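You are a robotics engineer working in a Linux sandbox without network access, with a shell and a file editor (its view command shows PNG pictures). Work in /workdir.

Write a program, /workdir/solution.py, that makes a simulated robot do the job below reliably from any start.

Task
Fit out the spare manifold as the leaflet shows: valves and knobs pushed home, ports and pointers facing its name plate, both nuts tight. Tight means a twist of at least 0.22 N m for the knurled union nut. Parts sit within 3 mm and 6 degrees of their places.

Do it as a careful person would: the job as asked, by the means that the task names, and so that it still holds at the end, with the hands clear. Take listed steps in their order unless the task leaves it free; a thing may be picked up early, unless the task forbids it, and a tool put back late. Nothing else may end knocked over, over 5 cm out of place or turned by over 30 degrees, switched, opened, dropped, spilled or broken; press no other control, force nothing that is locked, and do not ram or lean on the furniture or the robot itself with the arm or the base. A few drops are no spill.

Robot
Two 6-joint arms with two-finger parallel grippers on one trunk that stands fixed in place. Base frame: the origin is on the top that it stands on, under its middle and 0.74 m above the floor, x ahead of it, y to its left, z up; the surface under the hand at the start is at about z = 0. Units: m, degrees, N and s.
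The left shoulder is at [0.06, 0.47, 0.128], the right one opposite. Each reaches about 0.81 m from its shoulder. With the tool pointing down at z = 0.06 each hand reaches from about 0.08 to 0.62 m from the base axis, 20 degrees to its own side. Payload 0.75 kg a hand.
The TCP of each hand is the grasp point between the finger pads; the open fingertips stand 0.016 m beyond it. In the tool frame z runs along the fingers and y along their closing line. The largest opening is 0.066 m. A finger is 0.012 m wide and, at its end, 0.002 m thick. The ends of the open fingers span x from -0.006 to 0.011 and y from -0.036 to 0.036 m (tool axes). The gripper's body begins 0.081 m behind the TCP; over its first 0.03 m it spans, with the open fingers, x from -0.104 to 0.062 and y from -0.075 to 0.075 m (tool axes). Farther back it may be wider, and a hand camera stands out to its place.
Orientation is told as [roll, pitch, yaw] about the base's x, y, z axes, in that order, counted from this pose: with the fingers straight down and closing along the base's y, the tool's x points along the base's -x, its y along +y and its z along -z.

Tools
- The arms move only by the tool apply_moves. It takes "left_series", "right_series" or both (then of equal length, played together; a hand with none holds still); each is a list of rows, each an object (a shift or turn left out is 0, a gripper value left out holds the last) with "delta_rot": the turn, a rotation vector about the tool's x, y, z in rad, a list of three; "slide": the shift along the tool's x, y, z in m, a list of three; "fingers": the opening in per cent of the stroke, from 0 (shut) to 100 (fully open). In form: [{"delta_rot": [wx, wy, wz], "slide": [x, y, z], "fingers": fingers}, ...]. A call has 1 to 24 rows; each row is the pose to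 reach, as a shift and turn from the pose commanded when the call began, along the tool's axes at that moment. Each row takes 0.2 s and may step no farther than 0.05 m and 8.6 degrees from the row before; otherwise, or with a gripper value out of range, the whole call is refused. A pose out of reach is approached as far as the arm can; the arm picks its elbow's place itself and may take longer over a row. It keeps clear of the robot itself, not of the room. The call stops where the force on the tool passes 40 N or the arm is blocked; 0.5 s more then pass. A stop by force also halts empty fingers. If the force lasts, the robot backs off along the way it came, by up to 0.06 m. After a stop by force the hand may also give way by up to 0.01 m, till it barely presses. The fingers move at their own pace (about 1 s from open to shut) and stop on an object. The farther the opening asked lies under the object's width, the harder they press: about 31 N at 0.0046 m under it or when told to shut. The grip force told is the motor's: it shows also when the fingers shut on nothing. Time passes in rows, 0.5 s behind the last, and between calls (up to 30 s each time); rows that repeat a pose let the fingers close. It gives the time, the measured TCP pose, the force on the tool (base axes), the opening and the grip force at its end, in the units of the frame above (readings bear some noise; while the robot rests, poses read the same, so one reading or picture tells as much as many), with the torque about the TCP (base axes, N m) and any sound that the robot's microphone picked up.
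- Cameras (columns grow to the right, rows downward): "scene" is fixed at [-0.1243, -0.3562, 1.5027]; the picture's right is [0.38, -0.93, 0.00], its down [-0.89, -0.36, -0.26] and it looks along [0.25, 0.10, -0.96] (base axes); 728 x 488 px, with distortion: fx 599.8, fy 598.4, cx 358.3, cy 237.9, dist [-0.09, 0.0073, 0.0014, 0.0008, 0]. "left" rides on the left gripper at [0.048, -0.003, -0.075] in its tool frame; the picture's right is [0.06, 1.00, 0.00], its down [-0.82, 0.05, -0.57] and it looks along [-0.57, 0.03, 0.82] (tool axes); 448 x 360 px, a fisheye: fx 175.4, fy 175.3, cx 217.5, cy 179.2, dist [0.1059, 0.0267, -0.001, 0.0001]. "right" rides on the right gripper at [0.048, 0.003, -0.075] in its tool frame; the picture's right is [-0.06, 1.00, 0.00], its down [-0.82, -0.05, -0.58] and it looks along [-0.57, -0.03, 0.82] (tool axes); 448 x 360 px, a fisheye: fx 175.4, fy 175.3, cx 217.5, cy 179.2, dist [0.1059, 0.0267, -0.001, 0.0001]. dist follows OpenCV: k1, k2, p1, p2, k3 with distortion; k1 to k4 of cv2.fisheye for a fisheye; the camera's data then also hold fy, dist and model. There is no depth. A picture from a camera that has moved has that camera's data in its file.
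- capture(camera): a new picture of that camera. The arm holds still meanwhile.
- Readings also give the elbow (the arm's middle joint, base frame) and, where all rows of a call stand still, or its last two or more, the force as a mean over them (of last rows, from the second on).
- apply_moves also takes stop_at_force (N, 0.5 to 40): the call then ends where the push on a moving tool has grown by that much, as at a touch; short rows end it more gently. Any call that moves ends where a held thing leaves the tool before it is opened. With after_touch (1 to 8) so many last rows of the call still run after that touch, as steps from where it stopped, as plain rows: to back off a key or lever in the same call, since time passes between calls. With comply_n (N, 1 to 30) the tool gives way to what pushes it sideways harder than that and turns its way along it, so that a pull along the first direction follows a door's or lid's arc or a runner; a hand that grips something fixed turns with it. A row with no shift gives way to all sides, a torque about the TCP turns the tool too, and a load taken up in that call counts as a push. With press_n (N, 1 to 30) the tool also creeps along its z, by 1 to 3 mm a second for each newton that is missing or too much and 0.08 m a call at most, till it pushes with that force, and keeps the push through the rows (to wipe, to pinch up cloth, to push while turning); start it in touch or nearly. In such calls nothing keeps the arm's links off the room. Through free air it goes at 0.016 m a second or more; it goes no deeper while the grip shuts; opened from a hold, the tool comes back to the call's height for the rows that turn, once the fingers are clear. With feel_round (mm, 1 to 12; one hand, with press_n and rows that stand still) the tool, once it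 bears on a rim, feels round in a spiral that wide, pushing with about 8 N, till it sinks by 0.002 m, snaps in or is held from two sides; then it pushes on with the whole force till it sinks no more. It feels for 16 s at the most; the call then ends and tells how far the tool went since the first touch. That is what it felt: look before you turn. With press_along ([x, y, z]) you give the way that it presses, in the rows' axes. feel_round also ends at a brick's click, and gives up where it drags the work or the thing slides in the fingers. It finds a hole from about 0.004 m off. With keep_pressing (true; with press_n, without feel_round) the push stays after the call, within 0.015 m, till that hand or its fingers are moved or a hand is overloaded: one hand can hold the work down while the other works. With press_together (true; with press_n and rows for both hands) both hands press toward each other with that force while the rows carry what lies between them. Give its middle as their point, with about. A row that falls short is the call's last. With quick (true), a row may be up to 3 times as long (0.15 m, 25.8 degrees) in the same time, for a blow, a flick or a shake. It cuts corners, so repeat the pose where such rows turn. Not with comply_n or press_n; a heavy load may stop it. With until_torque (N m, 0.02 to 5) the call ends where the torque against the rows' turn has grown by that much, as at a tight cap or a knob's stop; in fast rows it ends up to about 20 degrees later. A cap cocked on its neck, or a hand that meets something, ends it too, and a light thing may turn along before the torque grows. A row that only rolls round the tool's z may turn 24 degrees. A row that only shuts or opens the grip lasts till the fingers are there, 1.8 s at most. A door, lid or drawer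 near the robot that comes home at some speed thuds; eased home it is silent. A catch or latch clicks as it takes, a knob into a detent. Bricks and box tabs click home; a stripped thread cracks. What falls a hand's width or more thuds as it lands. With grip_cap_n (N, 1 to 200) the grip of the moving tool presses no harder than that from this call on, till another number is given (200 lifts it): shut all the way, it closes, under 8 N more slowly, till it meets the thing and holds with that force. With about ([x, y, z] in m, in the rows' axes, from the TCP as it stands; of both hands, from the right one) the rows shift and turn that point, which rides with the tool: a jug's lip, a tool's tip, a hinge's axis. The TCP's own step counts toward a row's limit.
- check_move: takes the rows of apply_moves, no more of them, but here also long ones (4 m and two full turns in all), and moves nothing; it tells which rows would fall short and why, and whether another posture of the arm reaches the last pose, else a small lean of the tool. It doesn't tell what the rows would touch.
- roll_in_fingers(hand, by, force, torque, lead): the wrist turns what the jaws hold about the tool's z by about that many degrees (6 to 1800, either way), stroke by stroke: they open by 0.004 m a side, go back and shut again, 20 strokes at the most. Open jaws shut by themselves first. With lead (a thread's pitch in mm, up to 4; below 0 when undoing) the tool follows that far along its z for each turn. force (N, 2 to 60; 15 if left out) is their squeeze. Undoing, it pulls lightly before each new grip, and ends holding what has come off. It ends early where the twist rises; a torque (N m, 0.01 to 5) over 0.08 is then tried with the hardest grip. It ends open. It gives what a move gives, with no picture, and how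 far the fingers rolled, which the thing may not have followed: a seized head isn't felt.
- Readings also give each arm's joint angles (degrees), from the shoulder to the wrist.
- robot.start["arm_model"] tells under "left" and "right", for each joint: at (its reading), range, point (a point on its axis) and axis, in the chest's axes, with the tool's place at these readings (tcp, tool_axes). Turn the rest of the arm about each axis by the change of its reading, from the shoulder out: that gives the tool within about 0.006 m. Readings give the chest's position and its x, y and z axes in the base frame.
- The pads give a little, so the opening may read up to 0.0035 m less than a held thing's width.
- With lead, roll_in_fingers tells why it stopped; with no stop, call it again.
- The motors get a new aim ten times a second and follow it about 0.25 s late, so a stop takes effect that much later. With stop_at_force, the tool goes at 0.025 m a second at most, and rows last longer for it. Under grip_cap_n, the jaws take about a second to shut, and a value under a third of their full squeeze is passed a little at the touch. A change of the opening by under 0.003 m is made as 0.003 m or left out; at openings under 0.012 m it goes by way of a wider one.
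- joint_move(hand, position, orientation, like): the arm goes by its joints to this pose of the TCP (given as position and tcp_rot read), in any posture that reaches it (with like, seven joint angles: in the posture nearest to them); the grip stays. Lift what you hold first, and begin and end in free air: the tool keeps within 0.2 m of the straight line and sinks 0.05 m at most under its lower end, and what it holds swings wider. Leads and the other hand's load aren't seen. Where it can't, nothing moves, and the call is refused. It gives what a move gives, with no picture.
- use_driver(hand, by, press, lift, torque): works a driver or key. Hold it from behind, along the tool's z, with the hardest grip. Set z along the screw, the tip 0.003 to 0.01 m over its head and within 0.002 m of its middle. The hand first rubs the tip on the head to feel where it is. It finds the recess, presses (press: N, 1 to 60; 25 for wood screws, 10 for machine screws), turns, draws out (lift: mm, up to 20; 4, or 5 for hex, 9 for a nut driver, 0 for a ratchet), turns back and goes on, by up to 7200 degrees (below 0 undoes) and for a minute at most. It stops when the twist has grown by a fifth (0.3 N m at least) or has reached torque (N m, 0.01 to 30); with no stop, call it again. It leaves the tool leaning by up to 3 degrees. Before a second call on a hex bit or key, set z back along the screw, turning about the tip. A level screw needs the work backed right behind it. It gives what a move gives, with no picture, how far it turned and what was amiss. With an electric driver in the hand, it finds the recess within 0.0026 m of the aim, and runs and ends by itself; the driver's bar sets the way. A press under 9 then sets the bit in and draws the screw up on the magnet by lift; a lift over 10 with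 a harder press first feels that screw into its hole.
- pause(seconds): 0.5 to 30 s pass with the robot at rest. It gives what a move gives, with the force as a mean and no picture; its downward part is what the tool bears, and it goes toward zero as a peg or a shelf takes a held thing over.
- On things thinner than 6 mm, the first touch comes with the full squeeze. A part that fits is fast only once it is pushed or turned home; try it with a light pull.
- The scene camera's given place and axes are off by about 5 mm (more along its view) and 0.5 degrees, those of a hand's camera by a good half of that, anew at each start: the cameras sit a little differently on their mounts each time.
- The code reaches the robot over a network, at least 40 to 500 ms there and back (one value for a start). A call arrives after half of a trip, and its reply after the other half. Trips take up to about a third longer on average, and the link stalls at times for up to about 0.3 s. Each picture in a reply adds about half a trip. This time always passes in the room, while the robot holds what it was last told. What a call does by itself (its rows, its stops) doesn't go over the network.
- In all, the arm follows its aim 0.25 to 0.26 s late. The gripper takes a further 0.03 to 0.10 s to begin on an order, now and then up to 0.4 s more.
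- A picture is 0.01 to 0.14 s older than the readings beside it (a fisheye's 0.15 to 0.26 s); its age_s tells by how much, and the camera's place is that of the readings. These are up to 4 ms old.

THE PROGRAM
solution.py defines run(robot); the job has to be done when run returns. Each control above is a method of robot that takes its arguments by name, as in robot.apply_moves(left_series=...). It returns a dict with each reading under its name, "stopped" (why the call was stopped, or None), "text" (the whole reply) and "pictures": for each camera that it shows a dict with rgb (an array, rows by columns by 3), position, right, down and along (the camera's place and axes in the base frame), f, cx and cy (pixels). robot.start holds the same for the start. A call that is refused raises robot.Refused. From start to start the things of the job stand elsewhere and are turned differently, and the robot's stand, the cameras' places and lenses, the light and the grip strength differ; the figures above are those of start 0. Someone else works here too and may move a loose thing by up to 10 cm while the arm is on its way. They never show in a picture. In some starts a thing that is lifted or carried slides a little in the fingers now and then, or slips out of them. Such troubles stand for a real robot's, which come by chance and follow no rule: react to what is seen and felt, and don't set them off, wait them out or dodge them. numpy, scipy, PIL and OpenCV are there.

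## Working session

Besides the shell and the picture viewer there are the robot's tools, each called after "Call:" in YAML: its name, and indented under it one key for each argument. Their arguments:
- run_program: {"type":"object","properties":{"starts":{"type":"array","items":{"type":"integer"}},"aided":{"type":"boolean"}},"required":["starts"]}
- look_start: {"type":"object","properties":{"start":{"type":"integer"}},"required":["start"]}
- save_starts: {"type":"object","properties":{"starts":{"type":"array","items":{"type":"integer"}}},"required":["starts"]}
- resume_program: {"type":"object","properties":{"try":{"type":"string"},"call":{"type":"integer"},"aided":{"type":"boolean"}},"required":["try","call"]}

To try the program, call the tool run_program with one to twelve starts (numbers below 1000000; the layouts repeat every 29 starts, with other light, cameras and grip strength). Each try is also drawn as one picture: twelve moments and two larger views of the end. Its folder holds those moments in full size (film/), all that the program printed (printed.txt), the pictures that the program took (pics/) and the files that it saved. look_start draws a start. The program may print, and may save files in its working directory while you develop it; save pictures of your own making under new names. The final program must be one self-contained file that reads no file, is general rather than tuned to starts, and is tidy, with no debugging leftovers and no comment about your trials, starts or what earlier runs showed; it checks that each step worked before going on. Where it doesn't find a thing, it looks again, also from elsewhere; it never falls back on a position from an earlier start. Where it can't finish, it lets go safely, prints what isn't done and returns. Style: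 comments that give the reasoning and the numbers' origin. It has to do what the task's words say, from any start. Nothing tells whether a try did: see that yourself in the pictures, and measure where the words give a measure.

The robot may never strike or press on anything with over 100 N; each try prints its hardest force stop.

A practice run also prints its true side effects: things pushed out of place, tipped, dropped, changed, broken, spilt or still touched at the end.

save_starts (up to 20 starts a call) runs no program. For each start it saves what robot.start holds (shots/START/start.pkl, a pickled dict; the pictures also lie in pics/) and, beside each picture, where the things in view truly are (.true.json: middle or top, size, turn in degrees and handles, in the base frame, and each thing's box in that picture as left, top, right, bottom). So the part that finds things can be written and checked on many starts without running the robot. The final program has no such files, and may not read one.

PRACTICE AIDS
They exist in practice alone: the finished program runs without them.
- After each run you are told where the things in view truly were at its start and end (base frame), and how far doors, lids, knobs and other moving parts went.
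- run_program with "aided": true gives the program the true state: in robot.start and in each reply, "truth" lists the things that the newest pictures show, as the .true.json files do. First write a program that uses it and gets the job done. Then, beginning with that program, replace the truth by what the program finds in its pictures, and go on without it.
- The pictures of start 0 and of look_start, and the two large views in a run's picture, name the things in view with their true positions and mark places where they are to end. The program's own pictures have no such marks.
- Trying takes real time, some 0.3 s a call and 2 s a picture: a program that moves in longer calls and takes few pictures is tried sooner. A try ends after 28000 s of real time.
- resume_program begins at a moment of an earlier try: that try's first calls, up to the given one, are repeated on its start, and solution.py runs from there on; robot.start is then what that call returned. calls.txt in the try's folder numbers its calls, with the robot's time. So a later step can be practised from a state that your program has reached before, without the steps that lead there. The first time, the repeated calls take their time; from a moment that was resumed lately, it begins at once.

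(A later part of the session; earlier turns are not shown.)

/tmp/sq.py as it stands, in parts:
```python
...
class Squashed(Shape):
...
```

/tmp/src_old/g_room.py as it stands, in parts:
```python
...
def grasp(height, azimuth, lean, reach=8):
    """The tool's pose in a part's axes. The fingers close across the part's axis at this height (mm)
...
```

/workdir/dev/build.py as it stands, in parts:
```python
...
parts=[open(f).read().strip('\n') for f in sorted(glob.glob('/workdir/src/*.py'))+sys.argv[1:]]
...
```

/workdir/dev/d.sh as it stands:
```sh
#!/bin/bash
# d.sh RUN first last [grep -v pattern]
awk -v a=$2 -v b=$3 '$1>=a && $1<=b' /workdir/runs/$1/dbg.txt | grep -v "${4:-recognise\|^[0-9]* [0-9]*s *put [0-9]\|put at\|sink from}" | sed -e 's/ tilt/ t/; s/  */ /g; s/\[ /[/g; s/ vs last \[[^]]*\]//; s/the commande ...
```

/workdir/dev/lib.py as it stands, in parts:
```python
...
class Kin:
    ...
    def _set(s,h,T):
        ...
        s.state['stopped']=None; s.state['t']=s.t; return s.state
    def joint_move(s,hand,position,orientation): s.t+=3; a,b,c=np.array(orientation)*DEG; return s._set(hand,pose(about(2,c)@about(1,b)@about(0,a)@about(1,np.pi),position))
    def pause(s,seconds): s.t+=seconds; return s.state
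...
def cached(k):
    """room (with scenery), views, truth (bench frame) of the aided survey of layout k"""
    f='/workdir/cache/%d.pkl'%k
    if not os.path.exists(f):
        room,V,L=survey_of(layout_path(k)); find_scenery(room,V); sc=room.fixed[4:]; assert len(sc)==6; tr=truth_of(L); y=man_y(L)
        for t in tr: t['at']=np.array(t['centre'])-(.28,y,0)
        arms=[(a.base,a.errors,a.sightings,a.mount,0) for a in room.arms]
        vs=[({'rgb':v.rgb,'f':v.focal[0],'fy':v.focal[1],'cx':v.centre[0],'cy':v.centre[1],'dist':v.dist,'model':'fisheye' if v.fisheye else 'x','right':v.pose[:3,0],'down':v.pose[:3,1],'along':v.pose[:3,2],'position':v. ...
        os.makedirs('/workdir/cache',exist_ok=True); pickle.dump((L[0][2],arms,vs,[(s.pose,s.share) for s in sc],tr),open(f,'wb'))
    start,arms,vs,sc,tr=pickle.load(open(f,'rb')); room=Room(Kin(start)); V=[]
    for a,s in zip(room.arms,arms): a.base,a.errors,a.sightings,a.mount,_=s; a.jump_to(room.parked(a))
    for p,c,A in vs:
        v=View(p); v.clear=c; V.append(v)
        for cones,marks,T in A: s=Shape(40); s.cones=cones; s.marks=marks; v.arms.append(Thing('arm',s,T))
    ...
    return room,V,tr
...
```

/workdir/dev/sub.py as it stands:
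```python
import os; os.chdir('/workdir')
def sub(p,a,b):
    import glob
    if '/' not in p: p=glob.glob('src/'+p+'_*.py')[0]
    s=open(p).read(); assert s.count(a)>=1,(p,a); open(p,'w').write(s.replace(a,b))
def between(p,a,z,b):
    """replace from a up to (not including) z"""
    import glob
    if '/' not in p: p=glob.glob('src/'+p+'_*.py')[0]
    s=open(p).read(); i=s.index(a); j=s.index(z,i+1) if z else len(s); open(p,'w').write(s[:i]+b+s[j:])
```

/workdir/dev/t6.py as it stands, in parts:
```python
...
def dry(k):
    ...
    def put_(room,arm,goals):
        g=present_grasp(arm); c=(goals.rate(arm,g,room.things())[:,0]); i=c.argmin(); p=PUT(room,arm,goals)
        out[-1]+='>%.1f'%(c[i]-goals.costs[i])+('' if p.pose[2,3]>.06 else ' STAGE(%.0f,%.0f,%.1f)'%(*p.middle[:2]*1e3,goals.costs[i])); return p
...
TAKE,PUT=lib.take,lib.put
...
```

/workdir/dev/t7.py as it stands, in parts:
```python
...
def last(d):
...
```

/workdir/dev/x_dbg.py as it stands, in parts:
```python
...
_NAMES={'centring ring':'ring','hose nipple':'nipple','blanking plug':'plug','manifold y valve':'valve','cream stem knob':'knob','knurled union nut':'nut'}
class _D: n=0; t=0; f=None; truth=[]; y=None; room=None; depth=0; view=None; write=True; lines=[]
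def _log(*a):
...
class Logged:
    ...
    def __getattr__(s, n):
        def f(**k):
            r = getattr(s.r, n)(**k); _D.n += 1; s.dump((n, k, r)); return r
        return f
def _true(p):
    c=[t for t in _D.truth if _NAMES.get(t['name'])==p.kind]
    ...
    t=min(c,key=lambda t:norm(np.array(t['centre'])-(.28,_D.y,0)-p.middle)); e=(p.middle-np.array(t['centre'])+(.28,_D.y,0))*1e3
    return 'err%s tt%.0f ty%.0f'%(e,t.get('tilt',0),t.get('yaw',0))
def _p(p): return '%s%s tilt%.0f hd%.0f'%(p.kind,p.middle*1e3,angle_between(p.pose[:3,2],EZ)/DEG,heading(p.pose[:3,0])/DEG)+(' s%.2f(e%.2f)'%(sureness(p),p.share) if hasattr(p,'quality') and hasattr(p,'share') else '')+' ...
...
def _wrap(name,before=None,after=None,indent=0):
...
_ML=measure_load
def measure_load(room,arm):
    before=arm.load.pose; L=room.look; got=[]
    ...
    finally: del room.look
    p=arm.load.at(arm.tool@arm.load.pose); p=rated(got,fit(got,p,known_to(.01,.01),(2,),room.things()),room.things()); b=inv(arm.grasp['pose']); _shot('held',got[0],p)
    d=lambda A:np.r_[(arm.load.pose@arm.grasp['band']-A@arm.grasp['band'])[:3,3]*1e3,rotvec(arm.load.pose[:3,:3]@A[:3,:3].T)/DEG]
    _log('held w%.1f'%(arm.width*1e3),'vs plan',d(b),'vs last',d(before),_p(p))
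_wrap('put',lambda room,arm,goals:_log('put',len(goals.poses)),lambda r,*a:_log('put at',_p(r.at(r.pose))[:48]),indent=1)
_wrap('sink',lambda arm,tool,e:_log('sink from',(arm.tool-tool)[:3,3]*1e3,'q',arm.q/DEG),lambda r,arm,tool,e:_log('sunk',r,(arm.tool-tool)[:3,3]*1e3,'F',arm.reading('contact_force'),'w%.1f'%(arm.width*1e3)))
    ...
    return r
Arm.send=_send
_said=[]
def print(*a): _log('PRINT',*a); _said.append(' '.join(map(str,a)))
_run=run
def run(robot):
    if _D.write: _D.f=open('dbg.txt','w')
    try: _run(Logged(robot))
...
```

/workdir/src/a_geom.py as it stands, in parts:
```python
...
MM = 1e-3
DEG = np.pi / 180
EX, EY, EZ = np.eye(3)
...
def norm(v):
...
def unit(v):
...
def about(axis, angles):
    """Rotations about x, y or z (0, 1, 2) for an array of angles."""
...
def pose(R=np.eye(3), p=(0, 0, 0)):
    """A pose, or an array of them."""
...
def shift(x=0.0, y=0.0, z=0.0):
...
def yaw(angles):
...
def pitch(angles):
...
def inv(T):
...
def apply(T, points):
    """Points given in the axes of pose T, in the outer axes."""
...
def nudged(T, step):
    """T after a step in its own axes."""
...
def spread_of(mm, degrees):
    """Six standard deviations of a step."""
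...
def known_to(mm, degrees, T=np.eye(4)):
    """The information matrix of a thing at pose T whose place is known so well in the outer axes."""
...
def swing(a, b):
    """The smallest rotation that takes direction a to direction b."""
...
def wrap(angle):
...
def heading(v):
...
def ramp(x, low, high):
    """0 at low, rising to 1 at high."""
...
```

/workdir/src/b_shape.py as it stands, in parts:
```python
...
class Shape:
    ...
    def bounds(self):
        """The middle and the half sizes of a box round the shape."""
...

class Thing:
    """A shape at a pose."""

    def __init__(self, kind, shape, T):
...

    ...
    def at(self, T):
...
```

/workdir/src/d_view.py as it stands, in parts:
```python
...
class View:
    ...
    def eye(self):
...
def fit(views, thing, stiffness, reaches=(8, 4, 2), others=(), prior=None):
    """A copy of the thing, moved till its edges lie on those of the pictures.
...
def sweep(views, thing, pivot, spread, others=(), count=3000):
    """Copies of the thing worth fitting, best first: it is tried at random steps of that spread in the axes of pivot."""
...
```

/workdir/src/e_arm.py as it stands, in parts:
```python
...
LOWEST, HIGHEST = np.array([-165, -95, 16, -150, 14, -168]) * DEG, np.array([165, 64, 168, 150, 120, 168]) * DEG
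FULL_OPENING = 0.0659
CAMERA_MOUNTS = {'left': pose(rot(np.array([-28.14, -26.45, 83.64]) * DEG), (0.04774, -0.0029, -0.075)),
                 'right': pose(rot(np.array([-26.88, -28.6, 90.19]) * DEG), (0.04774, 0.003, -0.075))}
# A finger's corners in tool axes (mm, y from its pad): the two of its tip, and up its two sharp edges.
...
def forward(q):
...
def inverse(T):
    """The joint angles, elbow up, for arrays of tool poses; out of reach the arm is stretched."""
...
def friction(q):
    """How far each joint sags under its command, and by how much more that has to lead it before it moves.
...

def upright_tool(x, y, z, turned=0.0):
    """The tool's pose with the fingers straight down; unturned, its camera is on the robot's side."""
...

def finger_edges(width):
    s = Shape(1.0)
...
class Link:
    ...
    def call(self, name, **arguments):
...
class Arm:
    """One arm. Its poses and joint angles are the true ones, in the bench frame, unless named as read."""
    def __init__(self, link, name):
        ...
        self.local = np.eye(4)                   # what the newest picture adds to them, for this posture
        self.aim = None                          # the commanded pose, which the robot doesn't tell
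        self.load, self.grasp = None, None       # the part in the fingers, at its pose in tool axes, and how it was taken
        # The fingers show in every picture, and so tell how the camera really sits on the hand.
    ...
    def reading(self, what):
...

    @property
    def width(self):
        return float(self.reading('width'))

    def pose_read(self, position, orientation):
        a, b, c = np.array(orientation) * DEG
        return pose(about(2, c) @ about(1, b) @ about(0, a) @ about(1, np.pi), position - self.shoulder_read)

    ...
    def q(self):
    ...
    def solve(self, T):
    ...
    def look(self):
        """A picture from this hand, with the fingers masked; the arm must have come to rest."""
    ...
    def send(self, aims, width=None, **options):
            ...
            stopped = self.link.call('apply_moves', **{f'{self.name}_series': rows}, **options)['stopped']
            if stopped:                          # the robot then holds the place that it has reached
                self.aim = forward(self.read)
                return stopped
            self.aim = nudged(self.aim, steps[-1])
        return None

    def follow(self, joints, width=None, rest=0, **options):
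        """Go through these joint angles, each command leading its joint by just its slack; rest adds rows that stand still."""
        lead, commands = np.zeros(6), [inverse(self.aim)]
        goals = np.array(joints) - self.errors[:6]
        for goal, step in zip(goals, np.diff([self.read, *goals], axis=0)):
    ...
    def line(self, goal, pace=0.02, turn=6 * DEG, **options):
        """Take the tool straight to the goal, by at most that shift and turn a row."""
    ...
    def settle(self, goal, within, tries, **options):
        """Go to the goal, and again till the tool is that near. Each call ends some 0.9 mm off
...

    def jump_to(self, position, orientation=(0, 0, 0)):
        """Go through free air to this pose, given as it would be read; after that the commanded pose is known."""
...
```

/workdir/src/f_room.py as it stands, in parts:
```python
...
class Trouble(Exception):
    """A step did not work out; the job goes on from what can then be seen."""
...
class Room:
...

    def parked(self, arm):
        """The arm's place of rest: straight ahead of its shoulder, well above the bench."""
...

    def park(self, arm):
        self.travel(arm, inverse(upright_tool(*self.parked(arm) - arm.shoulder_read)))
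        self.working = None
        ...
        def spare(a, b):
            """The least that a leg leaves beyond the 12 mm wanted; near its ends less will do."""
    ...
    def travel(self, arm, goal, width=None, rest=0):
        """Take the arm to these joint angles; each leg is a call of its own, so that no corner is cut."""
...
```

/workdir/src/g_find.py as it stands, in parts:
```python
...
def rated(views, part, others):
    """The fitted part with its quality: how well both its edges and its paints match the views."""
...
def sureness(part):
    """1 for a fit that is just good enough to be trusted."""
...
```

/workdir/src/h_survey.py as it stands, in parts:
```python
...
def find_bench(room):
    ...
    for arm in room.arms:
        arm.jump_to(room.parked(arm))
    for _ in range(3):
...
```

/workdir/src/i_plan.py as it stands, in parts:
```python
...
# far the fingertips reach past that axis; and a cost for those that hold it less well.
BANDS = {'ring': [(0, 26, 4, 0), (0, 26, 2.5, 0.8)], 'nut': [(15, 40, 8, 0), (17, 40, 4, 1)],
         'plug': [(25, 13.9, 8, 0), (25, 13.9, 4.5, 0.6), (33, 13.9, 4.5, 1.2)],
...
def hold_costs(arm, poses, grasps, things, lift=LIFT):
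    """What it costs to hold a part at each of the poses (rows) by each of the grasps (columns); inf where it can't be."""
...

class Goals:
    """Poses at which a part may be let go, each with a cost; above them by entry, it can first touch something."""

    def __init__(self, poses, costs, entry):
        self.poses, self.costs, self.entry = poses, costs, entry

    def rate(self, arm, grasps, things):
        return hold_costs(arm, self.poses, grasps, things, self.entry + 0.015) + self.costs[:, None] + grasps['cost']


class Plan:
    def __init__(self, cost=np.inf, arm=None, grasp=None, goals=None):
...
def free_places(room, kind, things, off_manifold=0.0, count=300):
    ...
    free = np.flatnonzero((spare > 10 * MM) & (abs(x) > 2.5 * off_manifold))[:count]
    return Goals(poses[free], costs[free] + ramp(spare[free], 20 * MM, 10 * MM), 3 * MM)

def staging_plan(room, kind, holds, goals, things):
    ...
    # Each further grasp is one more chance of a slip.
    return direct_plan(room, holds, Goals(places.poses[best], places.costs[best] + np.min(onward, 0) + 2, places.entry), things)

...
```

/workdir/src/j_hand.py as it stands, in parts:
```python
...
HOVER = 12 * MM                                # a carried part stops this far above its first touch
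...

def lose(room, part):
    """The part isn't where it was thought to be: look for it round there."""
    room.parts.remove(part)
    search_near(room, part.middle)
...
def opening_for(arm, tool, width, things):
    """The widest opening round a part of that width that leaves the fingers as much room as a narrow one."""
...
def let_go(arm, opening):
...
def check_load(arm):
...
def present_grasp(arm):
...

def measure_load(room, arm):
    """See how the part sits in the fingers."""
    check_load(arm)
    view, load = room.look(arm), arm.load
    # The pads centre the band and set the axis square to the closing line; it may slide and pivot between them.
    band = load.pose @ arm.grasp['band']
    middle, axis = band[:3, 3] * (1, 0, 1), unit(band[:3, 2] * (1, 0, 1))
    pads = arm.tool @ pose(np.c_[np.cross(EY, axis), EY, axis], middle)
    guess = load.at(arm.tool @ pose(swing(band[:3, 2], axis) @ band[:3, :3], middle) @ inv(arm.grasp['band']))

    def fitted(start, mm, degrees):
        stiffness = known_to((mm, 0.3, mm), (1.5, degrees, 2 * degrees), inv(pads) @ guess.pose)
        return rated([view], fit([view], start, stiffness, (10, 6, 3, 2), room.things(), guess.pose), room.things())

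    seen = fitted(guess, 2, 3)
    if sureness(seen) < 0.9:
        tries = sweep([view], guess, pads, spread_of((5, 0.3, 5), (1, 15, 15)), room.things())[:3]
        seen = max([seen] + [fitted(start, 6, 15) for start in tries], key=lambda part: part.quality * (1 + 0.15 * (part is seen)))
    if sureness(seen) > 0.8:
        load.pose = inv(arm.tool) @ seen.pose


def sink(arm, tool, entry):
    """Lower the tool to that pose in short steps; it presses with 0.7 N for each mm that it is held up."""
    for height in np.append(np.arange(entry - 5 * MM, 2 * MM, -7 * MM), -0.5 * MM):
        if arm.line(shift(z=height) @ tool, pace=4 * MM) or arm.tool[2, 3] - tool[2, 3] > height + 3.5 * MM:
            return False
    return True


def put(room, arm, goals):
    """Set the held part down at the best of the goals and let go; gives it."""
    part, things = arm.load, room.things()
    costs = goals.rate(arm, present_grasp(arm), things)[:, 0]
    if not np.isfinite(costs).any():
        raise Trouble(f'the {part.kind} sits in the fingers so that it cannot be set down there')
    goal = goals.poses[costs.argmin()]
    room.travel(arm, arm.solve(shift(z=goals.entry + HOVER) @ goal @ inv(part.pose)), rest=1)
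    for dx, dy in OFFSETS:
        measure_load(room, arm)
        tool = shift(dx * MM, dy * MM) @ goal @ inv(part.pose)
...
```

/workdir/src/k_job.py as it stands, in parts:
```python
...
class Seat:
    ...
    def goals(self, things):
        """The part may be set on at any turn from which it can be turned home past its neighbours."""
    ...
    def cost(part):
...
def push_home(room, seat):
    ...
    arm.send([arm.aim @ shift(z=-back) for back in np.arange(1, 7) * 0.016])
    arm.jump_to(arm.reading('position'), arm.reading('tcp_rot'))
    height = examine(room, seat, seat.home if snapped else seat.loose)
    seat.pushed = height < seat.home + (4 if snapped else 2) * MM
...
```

```bash
cd /workdir/dev; cat build.py; python - <<'E'
from sub import *
sub('b','''class Thing:
    """A shape at a pose."""
''','''class Squashed(Shape):
    """A shape as it looks when pressed to that share of its width, along a direction through a point."""

    def __init__(self, shape, point, direction, share):
        vars(self).update(vars(shape))
        A = np.eye(3) - (1 - share) * np.outer(direction, direction)
        self.press = pose(A, point - A @ point)
        self.undo = np.linalg.inv(self.press)

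    def edges(self, eye):
        points, tangents, outward, paint = super().edges(apply(self.undo, eye))
        return apply(self.press, points), tangents @ self.press[:3, :3], outward, paint

    def depths(self, eye, directions, grow=0.0):
        return super().depths(apply(self.undo, eye), directions @ self.undo[:3, :3], grow)


class Thing:
    """A shape at a pose."""
''')
sub('e',"""        self.aim = None                          # the commanded pose, which the robot doesn't tell
""","""        self.aim = np.eye(4)                     # the commanded pose, which the robot doesn't tell
        self.adrift = True                       # whether a stop or a push has changed that by an unknown amount
""")
sub('e','''            if stopped:                          # the robot then holds the place that it has reached
                self.aim = forward(self.read)
                return stopped
            self.aim = nudged(self.aim, steps[-1])
''','''            self.aim = nudged(self.aim, steps[-1])
            self.adrift |= bool(stopped) or 'press_n' in options
            if stopped:
                return stopped
''')
sub('e','''        lead, commands = np.zeros(6), [inverse(self.aim)]
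''','''        if self.adrift:
            self.jump_to(forward(self.read - friction(self.q)[0]), like=self.reading('joint angles').tolist())
        lead, commands = np.zeros(6), [inverse(self.aim)]
''')
between('e','    def jump_to','\n\ndef between','''    def jump_to(self, T, **options):
        """Command this pose outright, counted from the shoulder as read; unlike rows, that leaves the command known."""
        R = T[:3, :3] @ about(1, np.pi)
        angles = np.arctan2([R[2, 1], -R[2, 0], R[1, 0]], [R[2, 2], norm(R[:2, 0]), R[0, 0]])
        self.link.call('joint_move', hand=self.name, position=(T[:3, 3] + self.shoulder_read).tolist(),
                       orientation=(angles / DEG).tolist(), **options)
        self.aim, self.adrift = T, False
''')
between('e','    def pose_read','    @property\n    def q(','''    @property
    def read(self):
        """The joint angles as read; the tool's pose gives them finer than their own readings do."""
        a, b, c = self.reading('tcp_rot') * DEG
        return inverse(pose(about(2, c) @ about(1, b) @ about(0, a) @ about(1, np.pi), self.reading('position') - self.shoulder_read))

''')
between('e','def upright_tool','def finger_edges','')
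sub('e',"FULL_OPENING = 0.0659\n","FULL_OPENING = 0.0659\nPARKED = shift(0.24, 0, 0.17) @ pitch(np.pi)     # the tool at rest: straight ahead of the shoulder, well above the bench\n")
between('f','    def parked','    def park(','')
sub('f',"inverse(upright_tool(*self.parked(arm) - arm.shoulder_read))","inverse(PARKED)")
sub('h',"arm.jump_to(room.parked(arm))","arm.jump_to(PARKED)")
sub('dev/lib.py',"a.jump_to(room.parked(a))","a.jump_to(PARKED)")
sub('dev/t6.py',"a.jump_to(room.parked(a))","a.jump_to(PARKED)")
sub('dev/lib.py',"def joint_move(s,hand,position,orientation): s.t+=3; a,b,c=np.array(orientation)*DEG; return s._set(hand,pose(about(2,c)@about(1,b)@about(0,a)@about(1,np.pi),position))","def joint_move(s,hand,position,orientation,like=None): s.t+=3; a,b,c=np.array(orientation)*DEG; return s._set(hand,pose(about(2,c)@about(1,b)@about(0,a)@about(1,np.pi),position))")
sub('k',"    arm.jump_to(arm.reading('position'), arm.reading('tcp_rot'))\n","")
sub('i',"'ring': [(0, 26, 4, 0),","'ring': [(0, 26, 3.5, 0),")
between('i','class Goals','class Plan','''class Goals:
    """Poses at which a part may be let go, each with a cost. Those of a seat can first be touched from higher up, by entry."""

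    def __init__(self, poses, costs, entry=0.0):
        self.poses, self.costs, self.entry = poses, costs, entry

    def rate(self, arm, grasps, things, higher=0.0):
        return hold_costs(arm, shift(z=higher) @ self.poses, grasps, things, self.entry + 0.018) + self.costs[:, None] + grasps['cost']


''')
sub('i',"ramp(spare[free], 20 * MM, 10 * MM), 3 * MM)","ramp(spare[free], 20 * MM, 10 * MM))")
sub('i',"np.min(onward, 0) + 2, places.entry)","np.min(onward, 0) + 2)")
between('j','HOVER =','\n\ndef lose','''HOVER = 14 * MM                                # a carried part stops this far above its first touch
# Where a part catches on a rim, it is tried again so far off (mm): along the line of sight, on which its place is least sure, and across.
OFFSETS = [(0, 0), (0, 0), (1.5, 0), (-1.5, 0), (0, 1.5), (0, -1.5), (3, 0), (-3, 0)]
''')
between('j','def measure_load',None,'''def measure_load(room, arm):
    """See how the part sits in the fingers."""
    check_load(arm)
    view, load, things = room.look(arm), arm.load, room.things()
    # The pads centre the band and set the axis square to the closing line; it may slide and pivot between them.
    band = load.pose @ arm.grasp['band']
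    middle, axis = band[:3, 3] * (1, 0, 1), unit(band[:3, 2] * (1, 0, 1))
    pads = arm.tool @ pose(np.c_[np.cross(EY, axis), EY, axis], middle)
    guess = load.at(arm.tool @ pose(swing(band[:3, 2], axis) @ band[:3, :3], middle) @ inv(arm.grasp['band']))
    between_pads = inv(guess.pose) @ pads
    if load.kind == 'valve':                   # the grip flattens its rubber by up to 5 mm; the pads give by 0.9 mm
        share = min((arm.width + 0.9 * MM) / arm.grasp['width'], 1)
        guess.shape = Squashed(load.shape, between_pads[:3, 3], between_pads[:3, 1], share)
    # Only a knob's pointer shows its roll; a valve's port is mostly behind a finger.
    roll = 2 if load.kind == 'knob' else 0.2

    def fitted(start, mm, degrees):
        stiffness = known_to((mm, 0.3, mm), (1.5, degrees, roll * degrees), inv(between_pads))
        return rated([view], fit([view], start, stiffness, (10, 6, 3, 2), things, guess.pose), things)

    seen = fitted(guess, 2, 3)
    if sureness(seen) < 0.9:
        tries = sweep([view], guess, pads, spread_of((5, 0.3, 5), (1, 15, 8 * roll)), things)[:3]
        seen = max([seen] + [fitted(start, 6, 15) for start in tries], key=lambda part: part.quality * (1 + 0.15 * (part is seen)))
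    if sureness(seen) > 0.8:
        load.pose = inv(arm.tool) @ seen.pose


def hover(room, arm, goals):
    """Bring the held part over the best of the goals and see it there; gives that goal.
    If it sits so deep in the fingers that they would touch first, it may be let go 3 mm higher."""
    things, chosen = room.things(), None
    for _ in range(4):
        exact, higher = (goals.rate(arm, present_grasp(arm), things, up)[:, 0] for up in (0, 3 * MM))
        costs = np.minimum(exact, higher + 4)
        if np.isinf(costs.min(initial=np.inf)):
            break
        if chosen is not None and np.isfinite(costs[chosen]):
            return goals.poses[chosen]
        chosen = costs.argmin()
        room.travel(arm, arm.solve(shift(z=goals.entry + HOVER) @ goals.poses[chosen] @ inv(arm.load.pose)), rest=1)
        measure_load(room, arm)
    raise Trouble(f'the {arm.load.kind} sits in the fingers so that it cannot be set down there')


def sink(arm, tool, entry):
    """Lower the tool to that pose in short steps; tells whether it got there. It presses with
    about 0.7 N for each mm that it is held up, and some 8 N take a part over a chamfer."""
    for height in np.append(np.arange(entry - 5 * MM, 2 * MM, -7 * MM), -0.5 * MM):
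        if arm.line(shift(z=height) @ tool, pace=4 * MM) or arm.tool[2, 3] - tool[2, 3] > height + 8 * MM:
            return False
    return arm.tool[2, 3] - tool[2, 3] < 3.3 * MM


def put(room, arm, goals):
    """Set the held part down at the best of the goals and let go; on the bench any touch will do."""
    part = arm.load
    for along, across in OFFSETS:
        goal = hover(room, arm, goals)
        if goals.entry:
            arm.settle(shift(z=goals.entry + 5 * MM) @ goal @ inv(part.pose), 1.2 * MM, 3, rest=1)
            measure_load(room, arm)
        sight = yaw(heading((goal - arm.tool @ arm.mount)[:3, 3]))
        tool = shift(*apply(sight, (along * MM, across * MM, 0))) @ goal @ inv(part.pose)
        arm.settle(shift(z=goals.entry + 4 * MM) @ tool, 1.5 * MM, 2)
        if sink(arm, tool, goals.entry) or not goals.entry:
            break
        arm.line(shift(z=goals.entry + HOVER) @ tool, pace=8 * MM)
    else:
        raise Trouble(f'the {part.kind} did not go down into its place')
    check_load(arm)
    opening = opening_for(arm, tool, arm.grasp['width'], room.things())
    arm.load, part.pose = None, goal
    room.parts.append(part)
    let_go(arm, opening)
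''')
# debug wrapper
sub('dev/x_dbg.py',"""            r = getattr(s.r, n)(**k); _D.n += 1;""","""            if len(_said)>=_D.troubles or _D.t>_D.until: raise SystemError('capped')
            r = getattr(s.r, n)(**k); _D.n += 1;""")
sub('dev/x_dbg.py',"class _D: n=0;","class _D: troubles=7; until=2300; n=0;")
sub('dev/x_dbg.py',"""    return 'err%s tt""","""    if p.kind in('valve','knob') and t.get('tilt',0)<20 and p.pose[2,2]>.9:
        h=(t['yaw']-90)*DEG; e[:2]-=p.shape.bounds[0][0]*1e3*(p.pose[:2,0]-(np.cos(h),np.sin(h)))
        return 'axerr%s tt%.0f dh%.0f'%(e,t.get('tilt',0),wrap(heading(p.pose[:3,0])-h)/DEG)
    return 'err%s tt""")
sub('dev/x_dbg.py',"""    p=arm.load.at(arm.tool@arm.load.pose); p=rated(""","""    p=arm.load.at(arm.tool@arm.load.pose); p.shape=_D.last[1].shape; p=rated(""")
sub('dev/x_dbg.py',"""_wrap('put',lambda room,arm,goals:_log('put',len(goals.poses)),lambda r,*a:_log('put at',_p(r.at(r.pose))[:48]),indent=1)""","""_wrap('put',lambda room,arm,goals:_log('put',len(goals.poses)) if goals.entry else _log('STAGE'),indent=1)""")
sub('dev/x_dbg.py',"""Arm.send=_send""","""Arm.send=_send
_JT=Arm.jump_to
def _jt(s,T,**o):
    a=s.tool; t=_D.t; _JT(s,T,**o)
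    if o: _log('anchor moved',(s.tool-a)[:3,3]*1e3,'in %.1f s'%(_D.t-t))
Arm.jump_to=_jt""")
open('/workdir/dev/x_only.py','w').write('''_MS=make_seats
def make_seats():
    S=_MS()
    for s in S: s.done=s.kind not in('valve','knob')
    return S
''')
sub('dev/t6.py',"p=PUT(room,arm,goals)","p=arm.load; PUT(room,arm,goals)")
E
export OMP_NUM_THREADS=1; time python t6.py all 0
```

```text
"""build.py [extra files]: concatenates src/*.py (+ extras) into solution.py"""
import sys,glob
parts=[open(f).read().strip('\n') for f in sorted(glob.glob('/workdir/src/*.py'))+sys.argv[1:]]
open('/workdir/solution.py','w').write('\n\n\n'.join(parts)+'\n')
0 moves 17 t 849 calls 418 cpu 64   riL(-106,353|h0 l0 c0.2)>0.5 riL(-5,204|h0 l15 c0.6)>0.8 STAGE(91,97,2.9) riR(91,97|h0 l0 c0.3)>0.5 niR(-79,96|h25 l90 c1.2)>0.9 plR(-195,224|h25 l15 c0.1)>0.0 nuR(161,83|h15 l15 c0.1)>0.0 nuR(60,-62|h15 l0 c0.0)>0.0 vaR(-212,-50|h14 l75 c0.4)>0.7 vaR(-73,-81|h14 l90 c0.3)>1.4 vaR(83,-467|h14 l75 c0.4)>0.8 vaR(-77,-458|h7 l45 c1.5)>0.3 knL(110,451|h7 l90 c0.9)>1.0 knL(-157,283|h7 l60 c2.4)>0.6 knR(-108,21|h7 l105 c1.8)>0.1 STAGE(136,-101,3.5) knR(136,-101|h7 l75 c0.8)>0.7 knR(228,158|h-12 l120 c2.0)>0.3 STAGE(151,-146,3.7) knR(151,-146|h7 l75 c0.9)>0.8
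real	1m4.398s
user	1m0.809s
sys	0m3.565s
```

```bash
cd /workdir; python dev/build.py dev/x_dbg.py dev/x_only.py; sed -i 's/class _D: troubles=7; until=2300/class _D: troubles=4; until=750/' solution.py
```

```text
(no output)
```

Call:
run_program:
  starts: [0,2,5,10,12,22]
  aided: true

```text
start 0: the program ran to its end; ended at 395 s after 247 calls; force stops 0; side effects: none; picture: runs/020_start0/film.png
truly, at the start (base frame, m): centring ring middle [0.174, 0.233, 0.006], turned -80.0 degrees; hose nipple middle [0.201, -0.023, 0.01], turned -122.0 degrees; centring ring middle [0.275, 0.083, 0.007], turned 16.0 degrees; blanking plug middle [0.085, 0.103, 0.02], turned -26.0 degrees; manifold y valve middle [0.069, -0.17, 0.015], turned 123.0 degrees; cream stem knob middle [0.124, 0.162, 0.012], turned -118.0 degrees; manifold y valve middle [0.204, -0.577, 0.015], turned -45.0 degrees; cream stem knob middle [0.389, 0.33, 0.012], turned 123.0 degrees; manifold y valve middle [0.207, -0.201, 0.018], turned 165.0 degrees; cream stem knob middle [0.507, 0.038, 0.012], turned 167.0 degrees; manifold y valve middle [0.362, -0.586, 0.015], turned -92.0 degrees; cream stem knob middle [0.172, -0.099, 0.012], turned 115.0 degrees; knurled union nut middle [0.338, -0.183, 0.016], turned 8.0 degrees; knurled union nut middle [0.44, -0.037, 0.013], turned 34.0 degrees; fittings board middle [0.335, 0.17, 0.015], turned -90.0 degrees; valve board middle [0.335, -0.435, 0.011], turned -90.0 degrees
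truly, at the end (base frame, m): centring ring middle [0.174, 0.233, 0.006], turned -80.0 degrees; hose nipple middle [0.201, -0.023, 0.01], turned -122.0 degrees; centring ring middle [0.275, 0.083, 0.007], turned 16.0 degrees; blanking plug middle [0.085, 0.103, 0.02], turned -26.0 degrees; manifold y valve middle [0.261, -0.024, 0.105], turned -91.0 degrees; cream stem knob middle [0.124, 0.162, 0.012], turned -118.0 degrees; manifold y valve middle [0.204, -0.577, 0.015], turned -45.0 degrees; cream stem knob middle [0.389, 0.33, 0.012], turned 123.0 degrees; manifold y valve middle [0.261, -0.088, 0.105], turned -91.0 degrees; cream stem knob middle [0.507, 0.038, 0.012], turned 167.0 degrees; manifold y valve middle [0.261, -0.152, 0.105], turned -91.0 degrees; cream stem knob middle [0.172, -0.099, 0.012], turned 115.0 degrees; knurled union nut middle [0.338, -0.183, 0.016], turned 8.0 degrees; knurled union nut middle [0.44, -0.037, 0.013], turned 34.0 degrees; black thumb nut middle [0.285, 0.494, 0.124], turned -90.0 degrees; black thumb nut middle [0.285, 0.406, 0.124], turned -90.0 degrees
lf.robot, name)(**arguments)
                    ~~~~~~~~~~~~~~~~~~~~~~~~~^^^^^^^^^^^^^
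  File "solution.py", line 2125, in f
    if len(_said)>=_D.troubles or _D.t>_D.until: raise SystemError('capped')
                                                 ^^^^^^^^^^^^^^^^^^^^^^^^^^^
SystemError: capped

3 troubles; valve 4: the fingers met something; t 395 cpu 30 s, 314 MB

start 2: the program ran to its end; ended at 713 s after 486 calls; force stops 0; side effects: none; picture: runs/020_start2/film.png
truly, at the start (base frame, m): centring ring middle [0.155, 0.042, 0.006], turned -135.0 degrees; hose nipple middle [0.373, 0.006, 0.02], turned -116.0 degrees; centring ring middle [0.261, 0.165, 0.012], turned 131.0 degrees; blanking plug middle [0.203, -0.032, 0.02], turned 79.0 degrees; manifold y valve middle [0.37, -0.557, 0.015], turned 155.0 degrees; cream stem knob middle [0.484, 0.048, 0.012], turned -39.0 degrees; manifold y valve middle [0.253, -0.521, 0.016], turned -109.0 degrees; cream stem knob middle [0.355, -0.149, 0.015], turned 73.0 degrees; manifold y valve middle [0.451, -0.175, 0.015], turned 139.0 degrees; cream stem knob middle [0.38, -0.066, 0.012], turned -73.0 degrees; manifold y valve middle [0.433, -0.41, 0.018], turned 11.0 degrees; cream stem knob middle [0.13, -0.163, 0.013], turned -113.0 degrees; knurled union nut middle [0.4, 0.29, 0.013], turned 142.0 degrees; knurled union nut middle [0.128, -0.043, 0.013], turned 88.0 degrees; fittings board middle [0.346, 0.167, 0.015], turned -90.0 degrees; valve board middle [0.304, -0.416, 0.011], turned -88.0 degrees
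truly, at the end (base frame, m): centring ring middle [0.155, 0.042, 0.006], turned -135.0 degrees; hose nipple middle [0.373, 0.006, 0.02], turned -116.0 degrees; centring ring middle [0.261, 0.165, 0.012], turned 131.0 degrees; blanking plug middle [0.203, -0.032, 0.02], turned 79.0 degrees; manifold y valve middle [0.261, -0.216, 0.105], turned -90.0 degrees; cream stem knob middle [0.274, -0.024, 0.143], turned -90.0 degrees; manifold y valve middle [0.261, -0.152, 0.105], turned -90.0 degrees; cream stem knob middle [0.274, -0.216, 0.143], turned -90.0 degrees; manifold y valve middle [0.261, -0.024, 0.105], turned -90.0 degrees; cream stem knob middle [0.274, -0.152, 0.143], turned -90.0 degrees; manifold y valve middle [0.261, -0.089, 0.105], turned -89.0 degrees; cream stem knob middle [0.274, -0.088, 0.143], turned -90.0 degrees; knurled union nut middle [0.4, 0.29, 0.013], turned 142.0 degrees; knurled union nut middle [0.128, -0.043, 0.013], turned 88.0 degrees; black thumb nut middle [0.285, 0.494, 0.124], turned -90.0 degrees; black thumb nut middle [0.285, 0.406, 0.124], turned -90.0 degrees
1 troubles; The manifold is fitted out.; t 713 cpu 45 s, 288 MB

start 5: the program ran to its end; ended at 751 s after 481 calls; force stops 0; side effects: none; picture: runs/020_start5/film.png
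truly, at the start (base frame, m): centring ring middle [0.346, 0.263, 0.006], turned 149.0 degrees; hose nipple middle [0.462, 0.29, 0.02], turned -161.0 degrees; centring ring middle [0.169, -0.012, 0.006], turned 169.0 degrees; blanking plug middle [0.42, -0.006, 0.02], turned 177.0 degrees; manifold y valve middle [0.368, -0.212, 0.015], turned -100.0 degrees; cream stem knob middle [0.178, 0.11, 0.012], turned -22.0 degrees; manifold y valve middle [0.462, -0.28, 0.015], turned 164.0 degrees; cream stem knob middle [0.349, -0.1, 0.012], turned -27.0 degrees; manifold y valve middle [0.41, -0.404, 0.019], turned 146.0 degrees; cream stem knob middle [0.485, 0.174, 0.012], turned 135.0 degrees; manifold y valve middle [0.201, -0.261, 0.016], turned 161.0 degrees; cream stem knob middle [0.229, 0.064, 0.016], turned -172.0 degrees; knurled union nut middle [0.335, -0.021, 0.016], turned 118.0 degrees; knurled union nut middle [0.169, -0.069, 0.013], turned 110.0 degrees; fittings board middle [0.335, 0.17, 0.015], turned -90.0 degrees; new cartridge middle [0.275, 0.3, 0.028], turned -90.0 degrees
truly, at the end (base frame, m): centring ring middle [0.346, 0.263, 0.006], turned 149.0 degrees; hose nipple middle [0.462, 0.29, 0.02], turned -161.0 degrees; centring ring middle [0.169, -0.012, 0.006], turned 169.0 degrees; blanking plug middle [0.42, -0.006, 0.02], turned 177.0 degrees; manifold y valve middle [0.262, -0.152, 0.105], turned -90.0 degrees; cream stem knob middle [0.274, -0.023, 0.143], turned -89.0 degrees; manifold y valve middle [0.261, -0.024, 0.105], turned -90.0 degrees; cream stem knob middle [0.349, -0.1, 0.012], turned -27.0 degrees; manifold y valve middle [0.261, -0.089, 0.105], turned -89.0 degrees; cream stem knob middle [0.485, 0.174, 0.012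], turned 135.0 degrees; manifold y valve middle [0.261, -0.216, 0.105], turned -90.0 degrees; cream stem knob middle [0.116, 0.086, 0.02], turned -2.0 degrees; knurled union nut middle [0.335, -0.021, 0.016], turned 118.0 degrees; knurled union nut middle [0.169, -0.069, 0.013], turned 110.0 degrees; fittings board middle [0.335, 0.17, 0.015], turned -90.0 degrees; new cartridge middle [0.275, 0.3, 0.028], turned -90.0 degrees
capture(camera=camera)['pictures'][camera]
           ~~~~~~~~~~~~~~~~~~^^^^^^^^^^^^^^^
  File "solution.py", line 2125, in f
    if len(_said)>=_D.troubles or _D.t>_D.until: raise SystemError('capped')
                                                 ^^^^^^^^^^^^^^^^^^^^^^^^^^^
SystemError: capped

1 troubles; knob 2: a knob was not where it had been seen; t 751 cpu 71 s, 271 MB

start 10: the program ran to its end; ended at 751 s after 541 calls; force stops 1, the hardest at 46 N; side effects: mf knob3 is still touched; picture: runs/020_start10/film.png
truly, at the start (base frame, m): centring ring middle [0.108, 0.197, 0.006], turned -89.0 degrees; hose nipple middle [0.385, -0.002, 0.02], turned 96.0 degrees; centring ring middle [0.374, -0.06, 0.006], turned 146.0 degrees; blanking plug middle [0.429, 0.06, 0.02], turned 113.0 degrees; manifold y valve middle [0.152, -0.341, 0.015], turned 147.0 degrees; cream stem knob middle [0.101, 0.244, 0.012], turned -74.0 degrees; manifold y valve middle [0.466, -0.213, 0.015], turned 102.0 degrees; cream stem knob middle [0.357, 0.077, 0.012], turned 12.0 degrees; manifold y valve middle [0.45, -0.316, 0.021], turned -99.0 degrees; cream stem knob middle [0.257, 0.309, 0.018], turned 49.0 degrees; manifold y valve middle [0.356, -0.256, 0.019], turned 84.0 degrees; cream stem knob middle [0.406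, 0.423, 0.012], turned -54.0 degrees; knurled union nut middle [0.437, 0.138, 0.013], turned -131.0 degrees; knurled union nut middle [0.235, 0.211, 0.018], turned 85.0 degrees; fittings board middle [0.343, 0.268, 0.015], turned -96.0 degrees; black thumb nut middle [0.285, 0.506, 0.124], turned -90.0 degrees
truly, at the end (base frame, m): centring ring middle [0.108, 0.197, 0.006], turned -89.0 degrees; hose nipple middle [0.385, -0.002, 0.02], turned 96.0 degrees; centring ring middle [0.374, -0.06, 0.006], turned 146.0 degrees; blanking plug middle [0.429, 0.06, 0.02], turned 113.0 degrees; manifold y valve middle [0.261, -0.052, 0.105], turned -90.0 degrees; cream stem knob middle [0.101, 0.244, 0.012], turned -74.0 degrees; manifold y valve middle [0.261, -0.116, 0.105], turned -90.0 degrees; cream stem knob middle [0.357, 0.077, 0.012], turned 12.0 degrees; manifold y valve middle [0.261, 0.076, 0.105], turned -90.0 degrees; cream stem knob middle [0.257, 0.309, 0.018], turned 49.0 degrees; manifold y valve middle [0.261, 0.012, 0.105], turned -89.0 degrees; cream stem knob middle [0.286, 0.074, 0.171], turned 11.0 degrees; knurled union nut middle [0.437, 0.138, 0.013], turned -131.0 degrees; knurled union nut middle [0.235, 0.211, 0.018], turned 85.0 degrees; fittings board middle [0.343, 0.268, 0.015], turned -96.0 degrees; valve board middle [0.354, -0.356, 0.011], turned -87.0 degrees
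capture(camera=camera)['pictures'][camera]
           ~~~~~~~~~~~~~~~~~~^^^^^^^^^^^^^^^
  File "solution.py", line 2125, in f
    if len(_said)>=_D.troubles or _D.t>_D.until: raise SystemError('capped')
                                                 ^^^^^^^^^^^^^^^^^^^^^^^^^^^
SystemError: capped

1 troubles; valve 1: the left arm was stopped on its way; t 751 cpu 59 s, 371 MB

start 12: the program ran to its end; ended at 409 s after 231 calls; force stops 0; side effects: none; picture: runs/020_start12/film.png
truly, at the start (base frame, m): centring ring middle [0.227, -0.041, 0.007], turned 99.0 degrees; hose nipple middle [0.127, 0.098, 0.02], turned -21.0 degrees; centring ring middle [0.416, -0.016, 0.006], turned 11.0 degrees; blanking plug middle [0.171, -0.234, 0.02], turned 59.0 degrees; manifold y valve middle [0.406, -0.107, 0.015], turned 142.0 degrees; cream stem knob middle [0.484, 0.287, 0.012], turned -11.0 degrees; manifold y valve middle [0.402, -0.256, 0.015], turned -67.0 degrees; cream stem knob middle [0.131, -0.001, 0.012], turned 7.0 degrees; manifold y valve middle [0.424, -0.571, 0.015], turned -6.0 degrees; cream stem knob middle [0.337, 0.253, 0.012], turned -114.0 degrees; manifold y valve middle [0.318, -0.399, 0.021], turned 66.0 degrees; cream stem knob middle [0.457, 0.059, 0.013], turned 168.0 degrees; knurled union nut middle [0.136, 0.272, 0.013], turned -23.0 degrees; knurled union nut middle [0.158, -0.081, 0.013], turned 176.0 degrees; fittings board middle [0.335, 0.17, 0.015], turned -90.0 degrees; new cartridge middle [0.275, 0.3, 0.028], turned -90.0 degrees
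truly, at the end (base frame, m): centring ring middle [0.227, -0.041, 0.007], turned 99.0 degrees; hose nipple middle [0.127, 0.098, 0.02], turned -21.0 degrees; centring ring middle [0.416, -0.016, 0.006], turned 11.0 degrees; blanking plug middle [0.171, -0.234, 0.02], turned 59.0 degrees; manifold y valve middle [0.261, -0.024, 0.105], turned -91.0 degrees; cream stem knob middle [0.484, 0.287, 0.012], turned -11.0 degrees; manifold y valve middle [0.402, -0.256, 0.015], turned -67.0 degrees; cream stem knob middle [0.131, -0.001, 0.012], turned 7.0 degrees; manifold y valve middle [0.424, -0.571, 0.015], turned -6.0 degrees; cream stem knob middle [0.337, 0.253, 0.012], turned -114.0 degrees; manifold y valve middle [0.258, -0.089, 0.112], turned -90.0 degrees; cream stem knob middle [0.457, 0.059, 0.013], turned 168.0 degrees; knurled union nut middle [0.136, 0.272, 0.013], turned -23.0 degrees; knurled union nut middle [0.158, -0.081, 0.013], turned 176.0 degrees; black thumb nut middle [0.285, 0.494, 0.124], turned -90.0 degrees; red clamp bar middle [0.285, 0.45, 0.109], turned -90.0 degrees
3 troubles; Not done: valve 2, valve 3, valve 4, knob 1, knob 2, knob 3, knob 4; t 409 cpu 45 s, 296 MB

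start 22: the program ran to its end; ended at 751 s after 464 calls; force stops 0; side effects: none; picture: runs/020_start22/film.png
truly, at the start (base frame, m): centring ring middle [0.076, 0.243, 0.006], turned 81.0 degrees; hose nipple middle [0.378, 0.064, 0.02], turned 16.0 degrees; centring ring middle [0.333, -0.004, 0.007], turned -84.0 degrees; blanking plug middle [0.187, -0.06, 0.02], turned 86.0 degrees; manifold y valve middle [0.319, -0.2, 0.045], turned -159.0 degrees; cream stem knob middle [0.154, 0.131, 0.012], turned -147.0 degrees; manifold y valve middle [0.334, -0.568, 0.015], turned -12.0 degrees; cream stem knob middle [0.289, 0.104, 0.012], turned 1.0 degrees; manifold y valve middle [0.396, -0.363, 0.021], turned 167.0 degrees; cream stem knob middle [0.349, 0.328, 0.012], turned 62.0 degrees; manifold y valve middle [0.192, -0.193, 0.015], turned -98.0 degrees; cream stem knob middle [0.36, -0.079, 0.012], turned 151.0 degrees; knurled union nut middle [0.149, 0.055, 0.013], turned 31.0 degrees; knurled union nut middle [0.469, -0.022, 0.013], turned -31.0 degrees; fittings board middle [0.335, 0.17, 0.015], turned -90.0 degrees; new cartridge middle [0.275, 0.3, 0.028], turned -90.0 degrees
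truly, at the end (base frame, m): centring ring middle [0.076, 0.243, 0.006], turned 81.0 degrees; hose nipple middle [0.378, 0.064, 0.02], turned 16.0 degrees; centring ring middle [0.333, -0.004, 0.007], turned -84.0 degrees; blanking plug middle [0.187, -0.06, 0.02], turned 86.0 degrees; cream stem knob middle [0.092, -0.026, 0.012], turned 134.0 degrees; manifold y valve middle [0.261, -0.152, 0.105], turned -90.0 degrees; cream stem knob middle [0.274, -0.152, 0.143], turned -90.0 degrees; manifold y valve middle [0.261, -0.216, 0.105], turned -89.0 degrees; cream stem knob middle [0.274, -0.024, 0.143], turned -89.0 degrees; manifold y valve middle [0.261, -0.088, 0.105], turned -90.0 degrees; cream stem knob middle [0.274, -0.088, 0.143], turned -89.0 degrees; knurled union nut middle [0.149, 0.055, 0.013], turned 31.0 degrees; knurled union nut middle [0.469, -0.022, 0.013], turned -31.0 degrees; black thumb nut middle [0.285, 0.494, 0.124], turned -90.0 degrees; black thumb nut middle [0.285, 0.406, 0.124], turned -90.0 degrees; red clamp bar middle [0.285, 0.45, 0.109], turned -90.0 degrees
capture(camera=camera)['pictures'][camera]
           ~~~~~~~~~~~~~~~~~~^^^^^^^^^^^^^^^
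  File "solution.py", line 2125, in f
    if len(_said)>=_D.troubles or _D.t>_D.until: raise SystemError('capped')
                                                 ^^^^^^^^^^^^^^^^^^^^^^^^^^^
SystemError: capped

-1 troubles; ; t 751 cpu 60 s, 307 MB
```

```bash
cd /workdir/dev; grep -h "PRINT\|STOPPED" ../runs/020_start{0,2,5,10,12}/dbg.txt | cut -c1-170; echo; W=165 ./d.sh 020_start2 52 135
```

```text
217 337s PRINT valve 4: the fingers met something
227 356s PRINT valve 4: the fingers met something
237 375s PRINT valve 4: the fingers met something
247 395s PRINT valve 4: the fingers met something
206 319s PRINT valve 4: a valve was not where it had been seen
486 713s PRINT The manifold is fitted out.
381 561s PRINT knob 2: the knob did not go down into its place
419 642s PRINT knob 2: a knob was not where it had been seen
154 199s PRINT valve 1: the valve did not go down into its place
179 262s  STOPPED stopped in row 7 (left hand): the force on the tool passed its limit at 46 N (the readings are from after the stop); the commanded pose is now the measu
179 262s PRINT valve 1: the left arm was stopped on its way
131 228s PRINT valve 2: the valve 2 does not sit right
159 285s PRINT valve 2: a valve was not where it had been seen
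230 409s PRINT Stopped: row 1 steps farther than a row can; nothing moved
230 409s PRINT Not done: valve 2, valve 3, valve 4, knob 1, knob 2, knob 3, knob 4

55 search done; missing [] cpu 15
55 valve[90.8 -438.4 14.5] t90 hd155 s1.42(e0.79) err[0.8 -1.4 -0.5] tt90 ty155
55 valve[171.2 -55.3 14.1] t91 hd139 s1.45(e0.80) err[0.2 -0.3 -0.9] tt90 ty139
55 valve[153.8 -291. 17.9] t91 hd11 s1.24(e0.72) err[0.8 -1. -0.1] tt90 ty11
55 valve[-27.3 -401.5 14.7] t83 hd-143 s1.28(e0.77) err[-0.3 -0.5 -1.3] tt83 ty-109
55 nut[120.8 410.7 12.6] t0 hd-0 s1.46(e0.75) err[0.8 0.7 -0.4] tt0 ty142
55 nut[-152.6 76.5 14. ] t1 hd0 s1.32(e0.70) err[-0.6 -0.5 1. ] tt0 ty88
55 knob[-150.8 -42.4 12.8] t90 hd-114 s1.15(e0.46) err[-0.8 0.6 -0.2] tt90 ty-113
55 knob[99.1 54.6 12. ] t89 hd-74 s1.24(e0.50) err[-0.9 0.6 -0. ] tt90 ty-73
55 knob[75.3 -29.1 14.5] t90 hd-107 s1.28(e0.52) err[0.3 -0.1 -0.5] tt90 ty73
55 knob[203.6 168.9 11.4] t90 hd-39 s1.30(e0.53) err[-0.4 0.9 -0.6] tt90 ty-39
55 ring[-19.9 285.4 12.1] t0 hd-0 s1.46(e0.75) err[-0.9 0.4 0.1] tt0 ty131
55 plug[-76.9 88.4 19.7] t1 hd0 s1.44(e0.77) err[0.1 0.4 -0.3] tt0 ty79
55 ring[-126.7 161.1 6.8] t1 hd0 s1.27(e0.78) err[-1.7 -0.9 0.8] tt0 ty-135
55 nipple[93.4 126.5 18.8] t0 hd0 s1.35(e0.64) err[0.4 0.5 -1.2] tt0 ty-116
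55 == bring valve 1
57 take right valve[172.2 -55.1 14.3] t91 hd139 s1.45(e0.80) err[1.2 -0.1 -0.7] tt90 ty139 band [0. 0. 14.] lean 75 cost 0.3 toolz [-0.2 -0.2 -1. ]
59 last look valve[170.6 -55.6 12.5] t88 hd139 s1.56(e0.84) err[-0.4 -0.6 -2.5] tt90 ty139
61 closed in [0.5 -0.9 0. 0.2 0.1 0. ] q [35.7 40.1 70.4 -4. 81.8 -12.3]
64 held w24.1 vs plan [-0.1 -0. -2.6 0.1 0.7 -1.2] valve[170.3 -56.5 61.9] t89 hd140 s1.57(e0.80) err[-0.7 0.5 -1.1] tt90 ty137
67 held w24.1 vs plan [-0.1 -0. -3.2 0. 2.1 -0.9] valve[-9.3 78.5 140.4] t2 hd-120 s1.51(e0.78) axerr[-0.4 0.6 2.4] tt2 dh0
71 held w28.3 vs plan [0.2 -0.1 -4.1 0.1 2.4 -0.8] valve[-8.9 79.1 129.9] t1 hd-120 s1.50(e0.78) axerr[0.1 0.1 -0.1] tt1 dh0
76 sunk True [-0.2 0.1 3.2] F [-1.8 -0.7 5.2] w28.3
82 examine valve 1 z74.2 xy [-0.3 0.3] valve[-9.6 79.6 113.1] t1 hd-119 s1.45(e0.79) axerr[-0.8 0.7 0.1] tt1 dh1 2
82 == fasten valve 1 turned 60.6 False
84 above right q [63.4 30.1 49.9 -0.2 100. 2.9]
87 closed in [1.2 -0.1 0.5 -0.1 0.2 0.1] q [63.3 29.3 62. 0. 88.9 3. ]
94 examine valve 1 z74.2 xy [0.1 0.3] valve[-19. 95.8 113.1] t1 hd-180 s1.44(e0.76) axerr[0. -0.2 0.1] tt1 dh0 2
94 == fasten valve 1 turned 0.1 False
96 above right q [64. 30.6 47. 0. 102.4 -115.9]
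100 press 12 [-2.8 96.2 166.9] F [6.2 12.6 19.2] w20.3
101 press 18 [-2.6 96.2 165.8] F [4.7 9.4 24.2] w20.5
102 HEARD snap
102 press 24 [-3.1 96. 160.5] F [2.1 5.7 32. ] w21.1
105 anchor moved [-0.1 0.1 1.1] in 1.0 s
107 examine valve 1 z65.8 xy [-0. 0.5] valve[-18.9 96.2 104.8] t1 hd180 s1.43(e0.78) axerr[0.1 0.1 -0.2] tt0 dh-0 2
107 == fasten valve 1 turned -0.4 True
107 == bring valve 2
109 take right valve[154. -291.2 16.7] t90 hd11 s1.24(e0.72) err[1. -1.2 -1.3] tt90 ty11 band [0. 0. 14.] lean 60 cost 1.0 toolz [0. 0.5 -0.9]
111 last look valve[153.4 -291.2 17.5] t90 hd11 s1.45(e0.80) err[0.4 -1.2 -0.5] tt90 ty11
114 closed in [0.4 0.5 0.5 -0. -0. -0.1] q [-4.6 15.3 117.8 37.5 56.3 49. ]
117 held w23.9 vs plan [-0.9 -0.2 -1. -0.1 0.1 0.4] valve[153.8 -292. 66.6] t90 hd11 s1.39(e0.72) err[-0.2 -1. -0.4] tt90 ty9
121 held w23.9 vs plan [-0.4 -0.3 -1.5 0. 0.8 0.1] valve[-20.9 31.2 139. ] t1 hd-180 s1.11(e0.57) axerr[0.1 0.7 0. ] tt1 dh-2
124 held w28.3 vs plan [-0.3 -0.3 -1.7 0.1 1.2 -0. ] valve[-19. 32.2 131.5] t1 hd180 s1.06(e0.54) axerr[-0. 0.9 -0.5] tt1 dh-1
128 sunk True [0.1 0.2 1.1] F [2.2 0.6 8.4] w28.3
134 examine valve 2 z74.2 xy [0. 0.4] valve[-18.8 31.5 113.2] t0 hd-178 s1.05(e0.56) axerr[0.2 1. 0.2] tt1 dh1 2
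134 == fasten valve 2 turned 2.4 False
```

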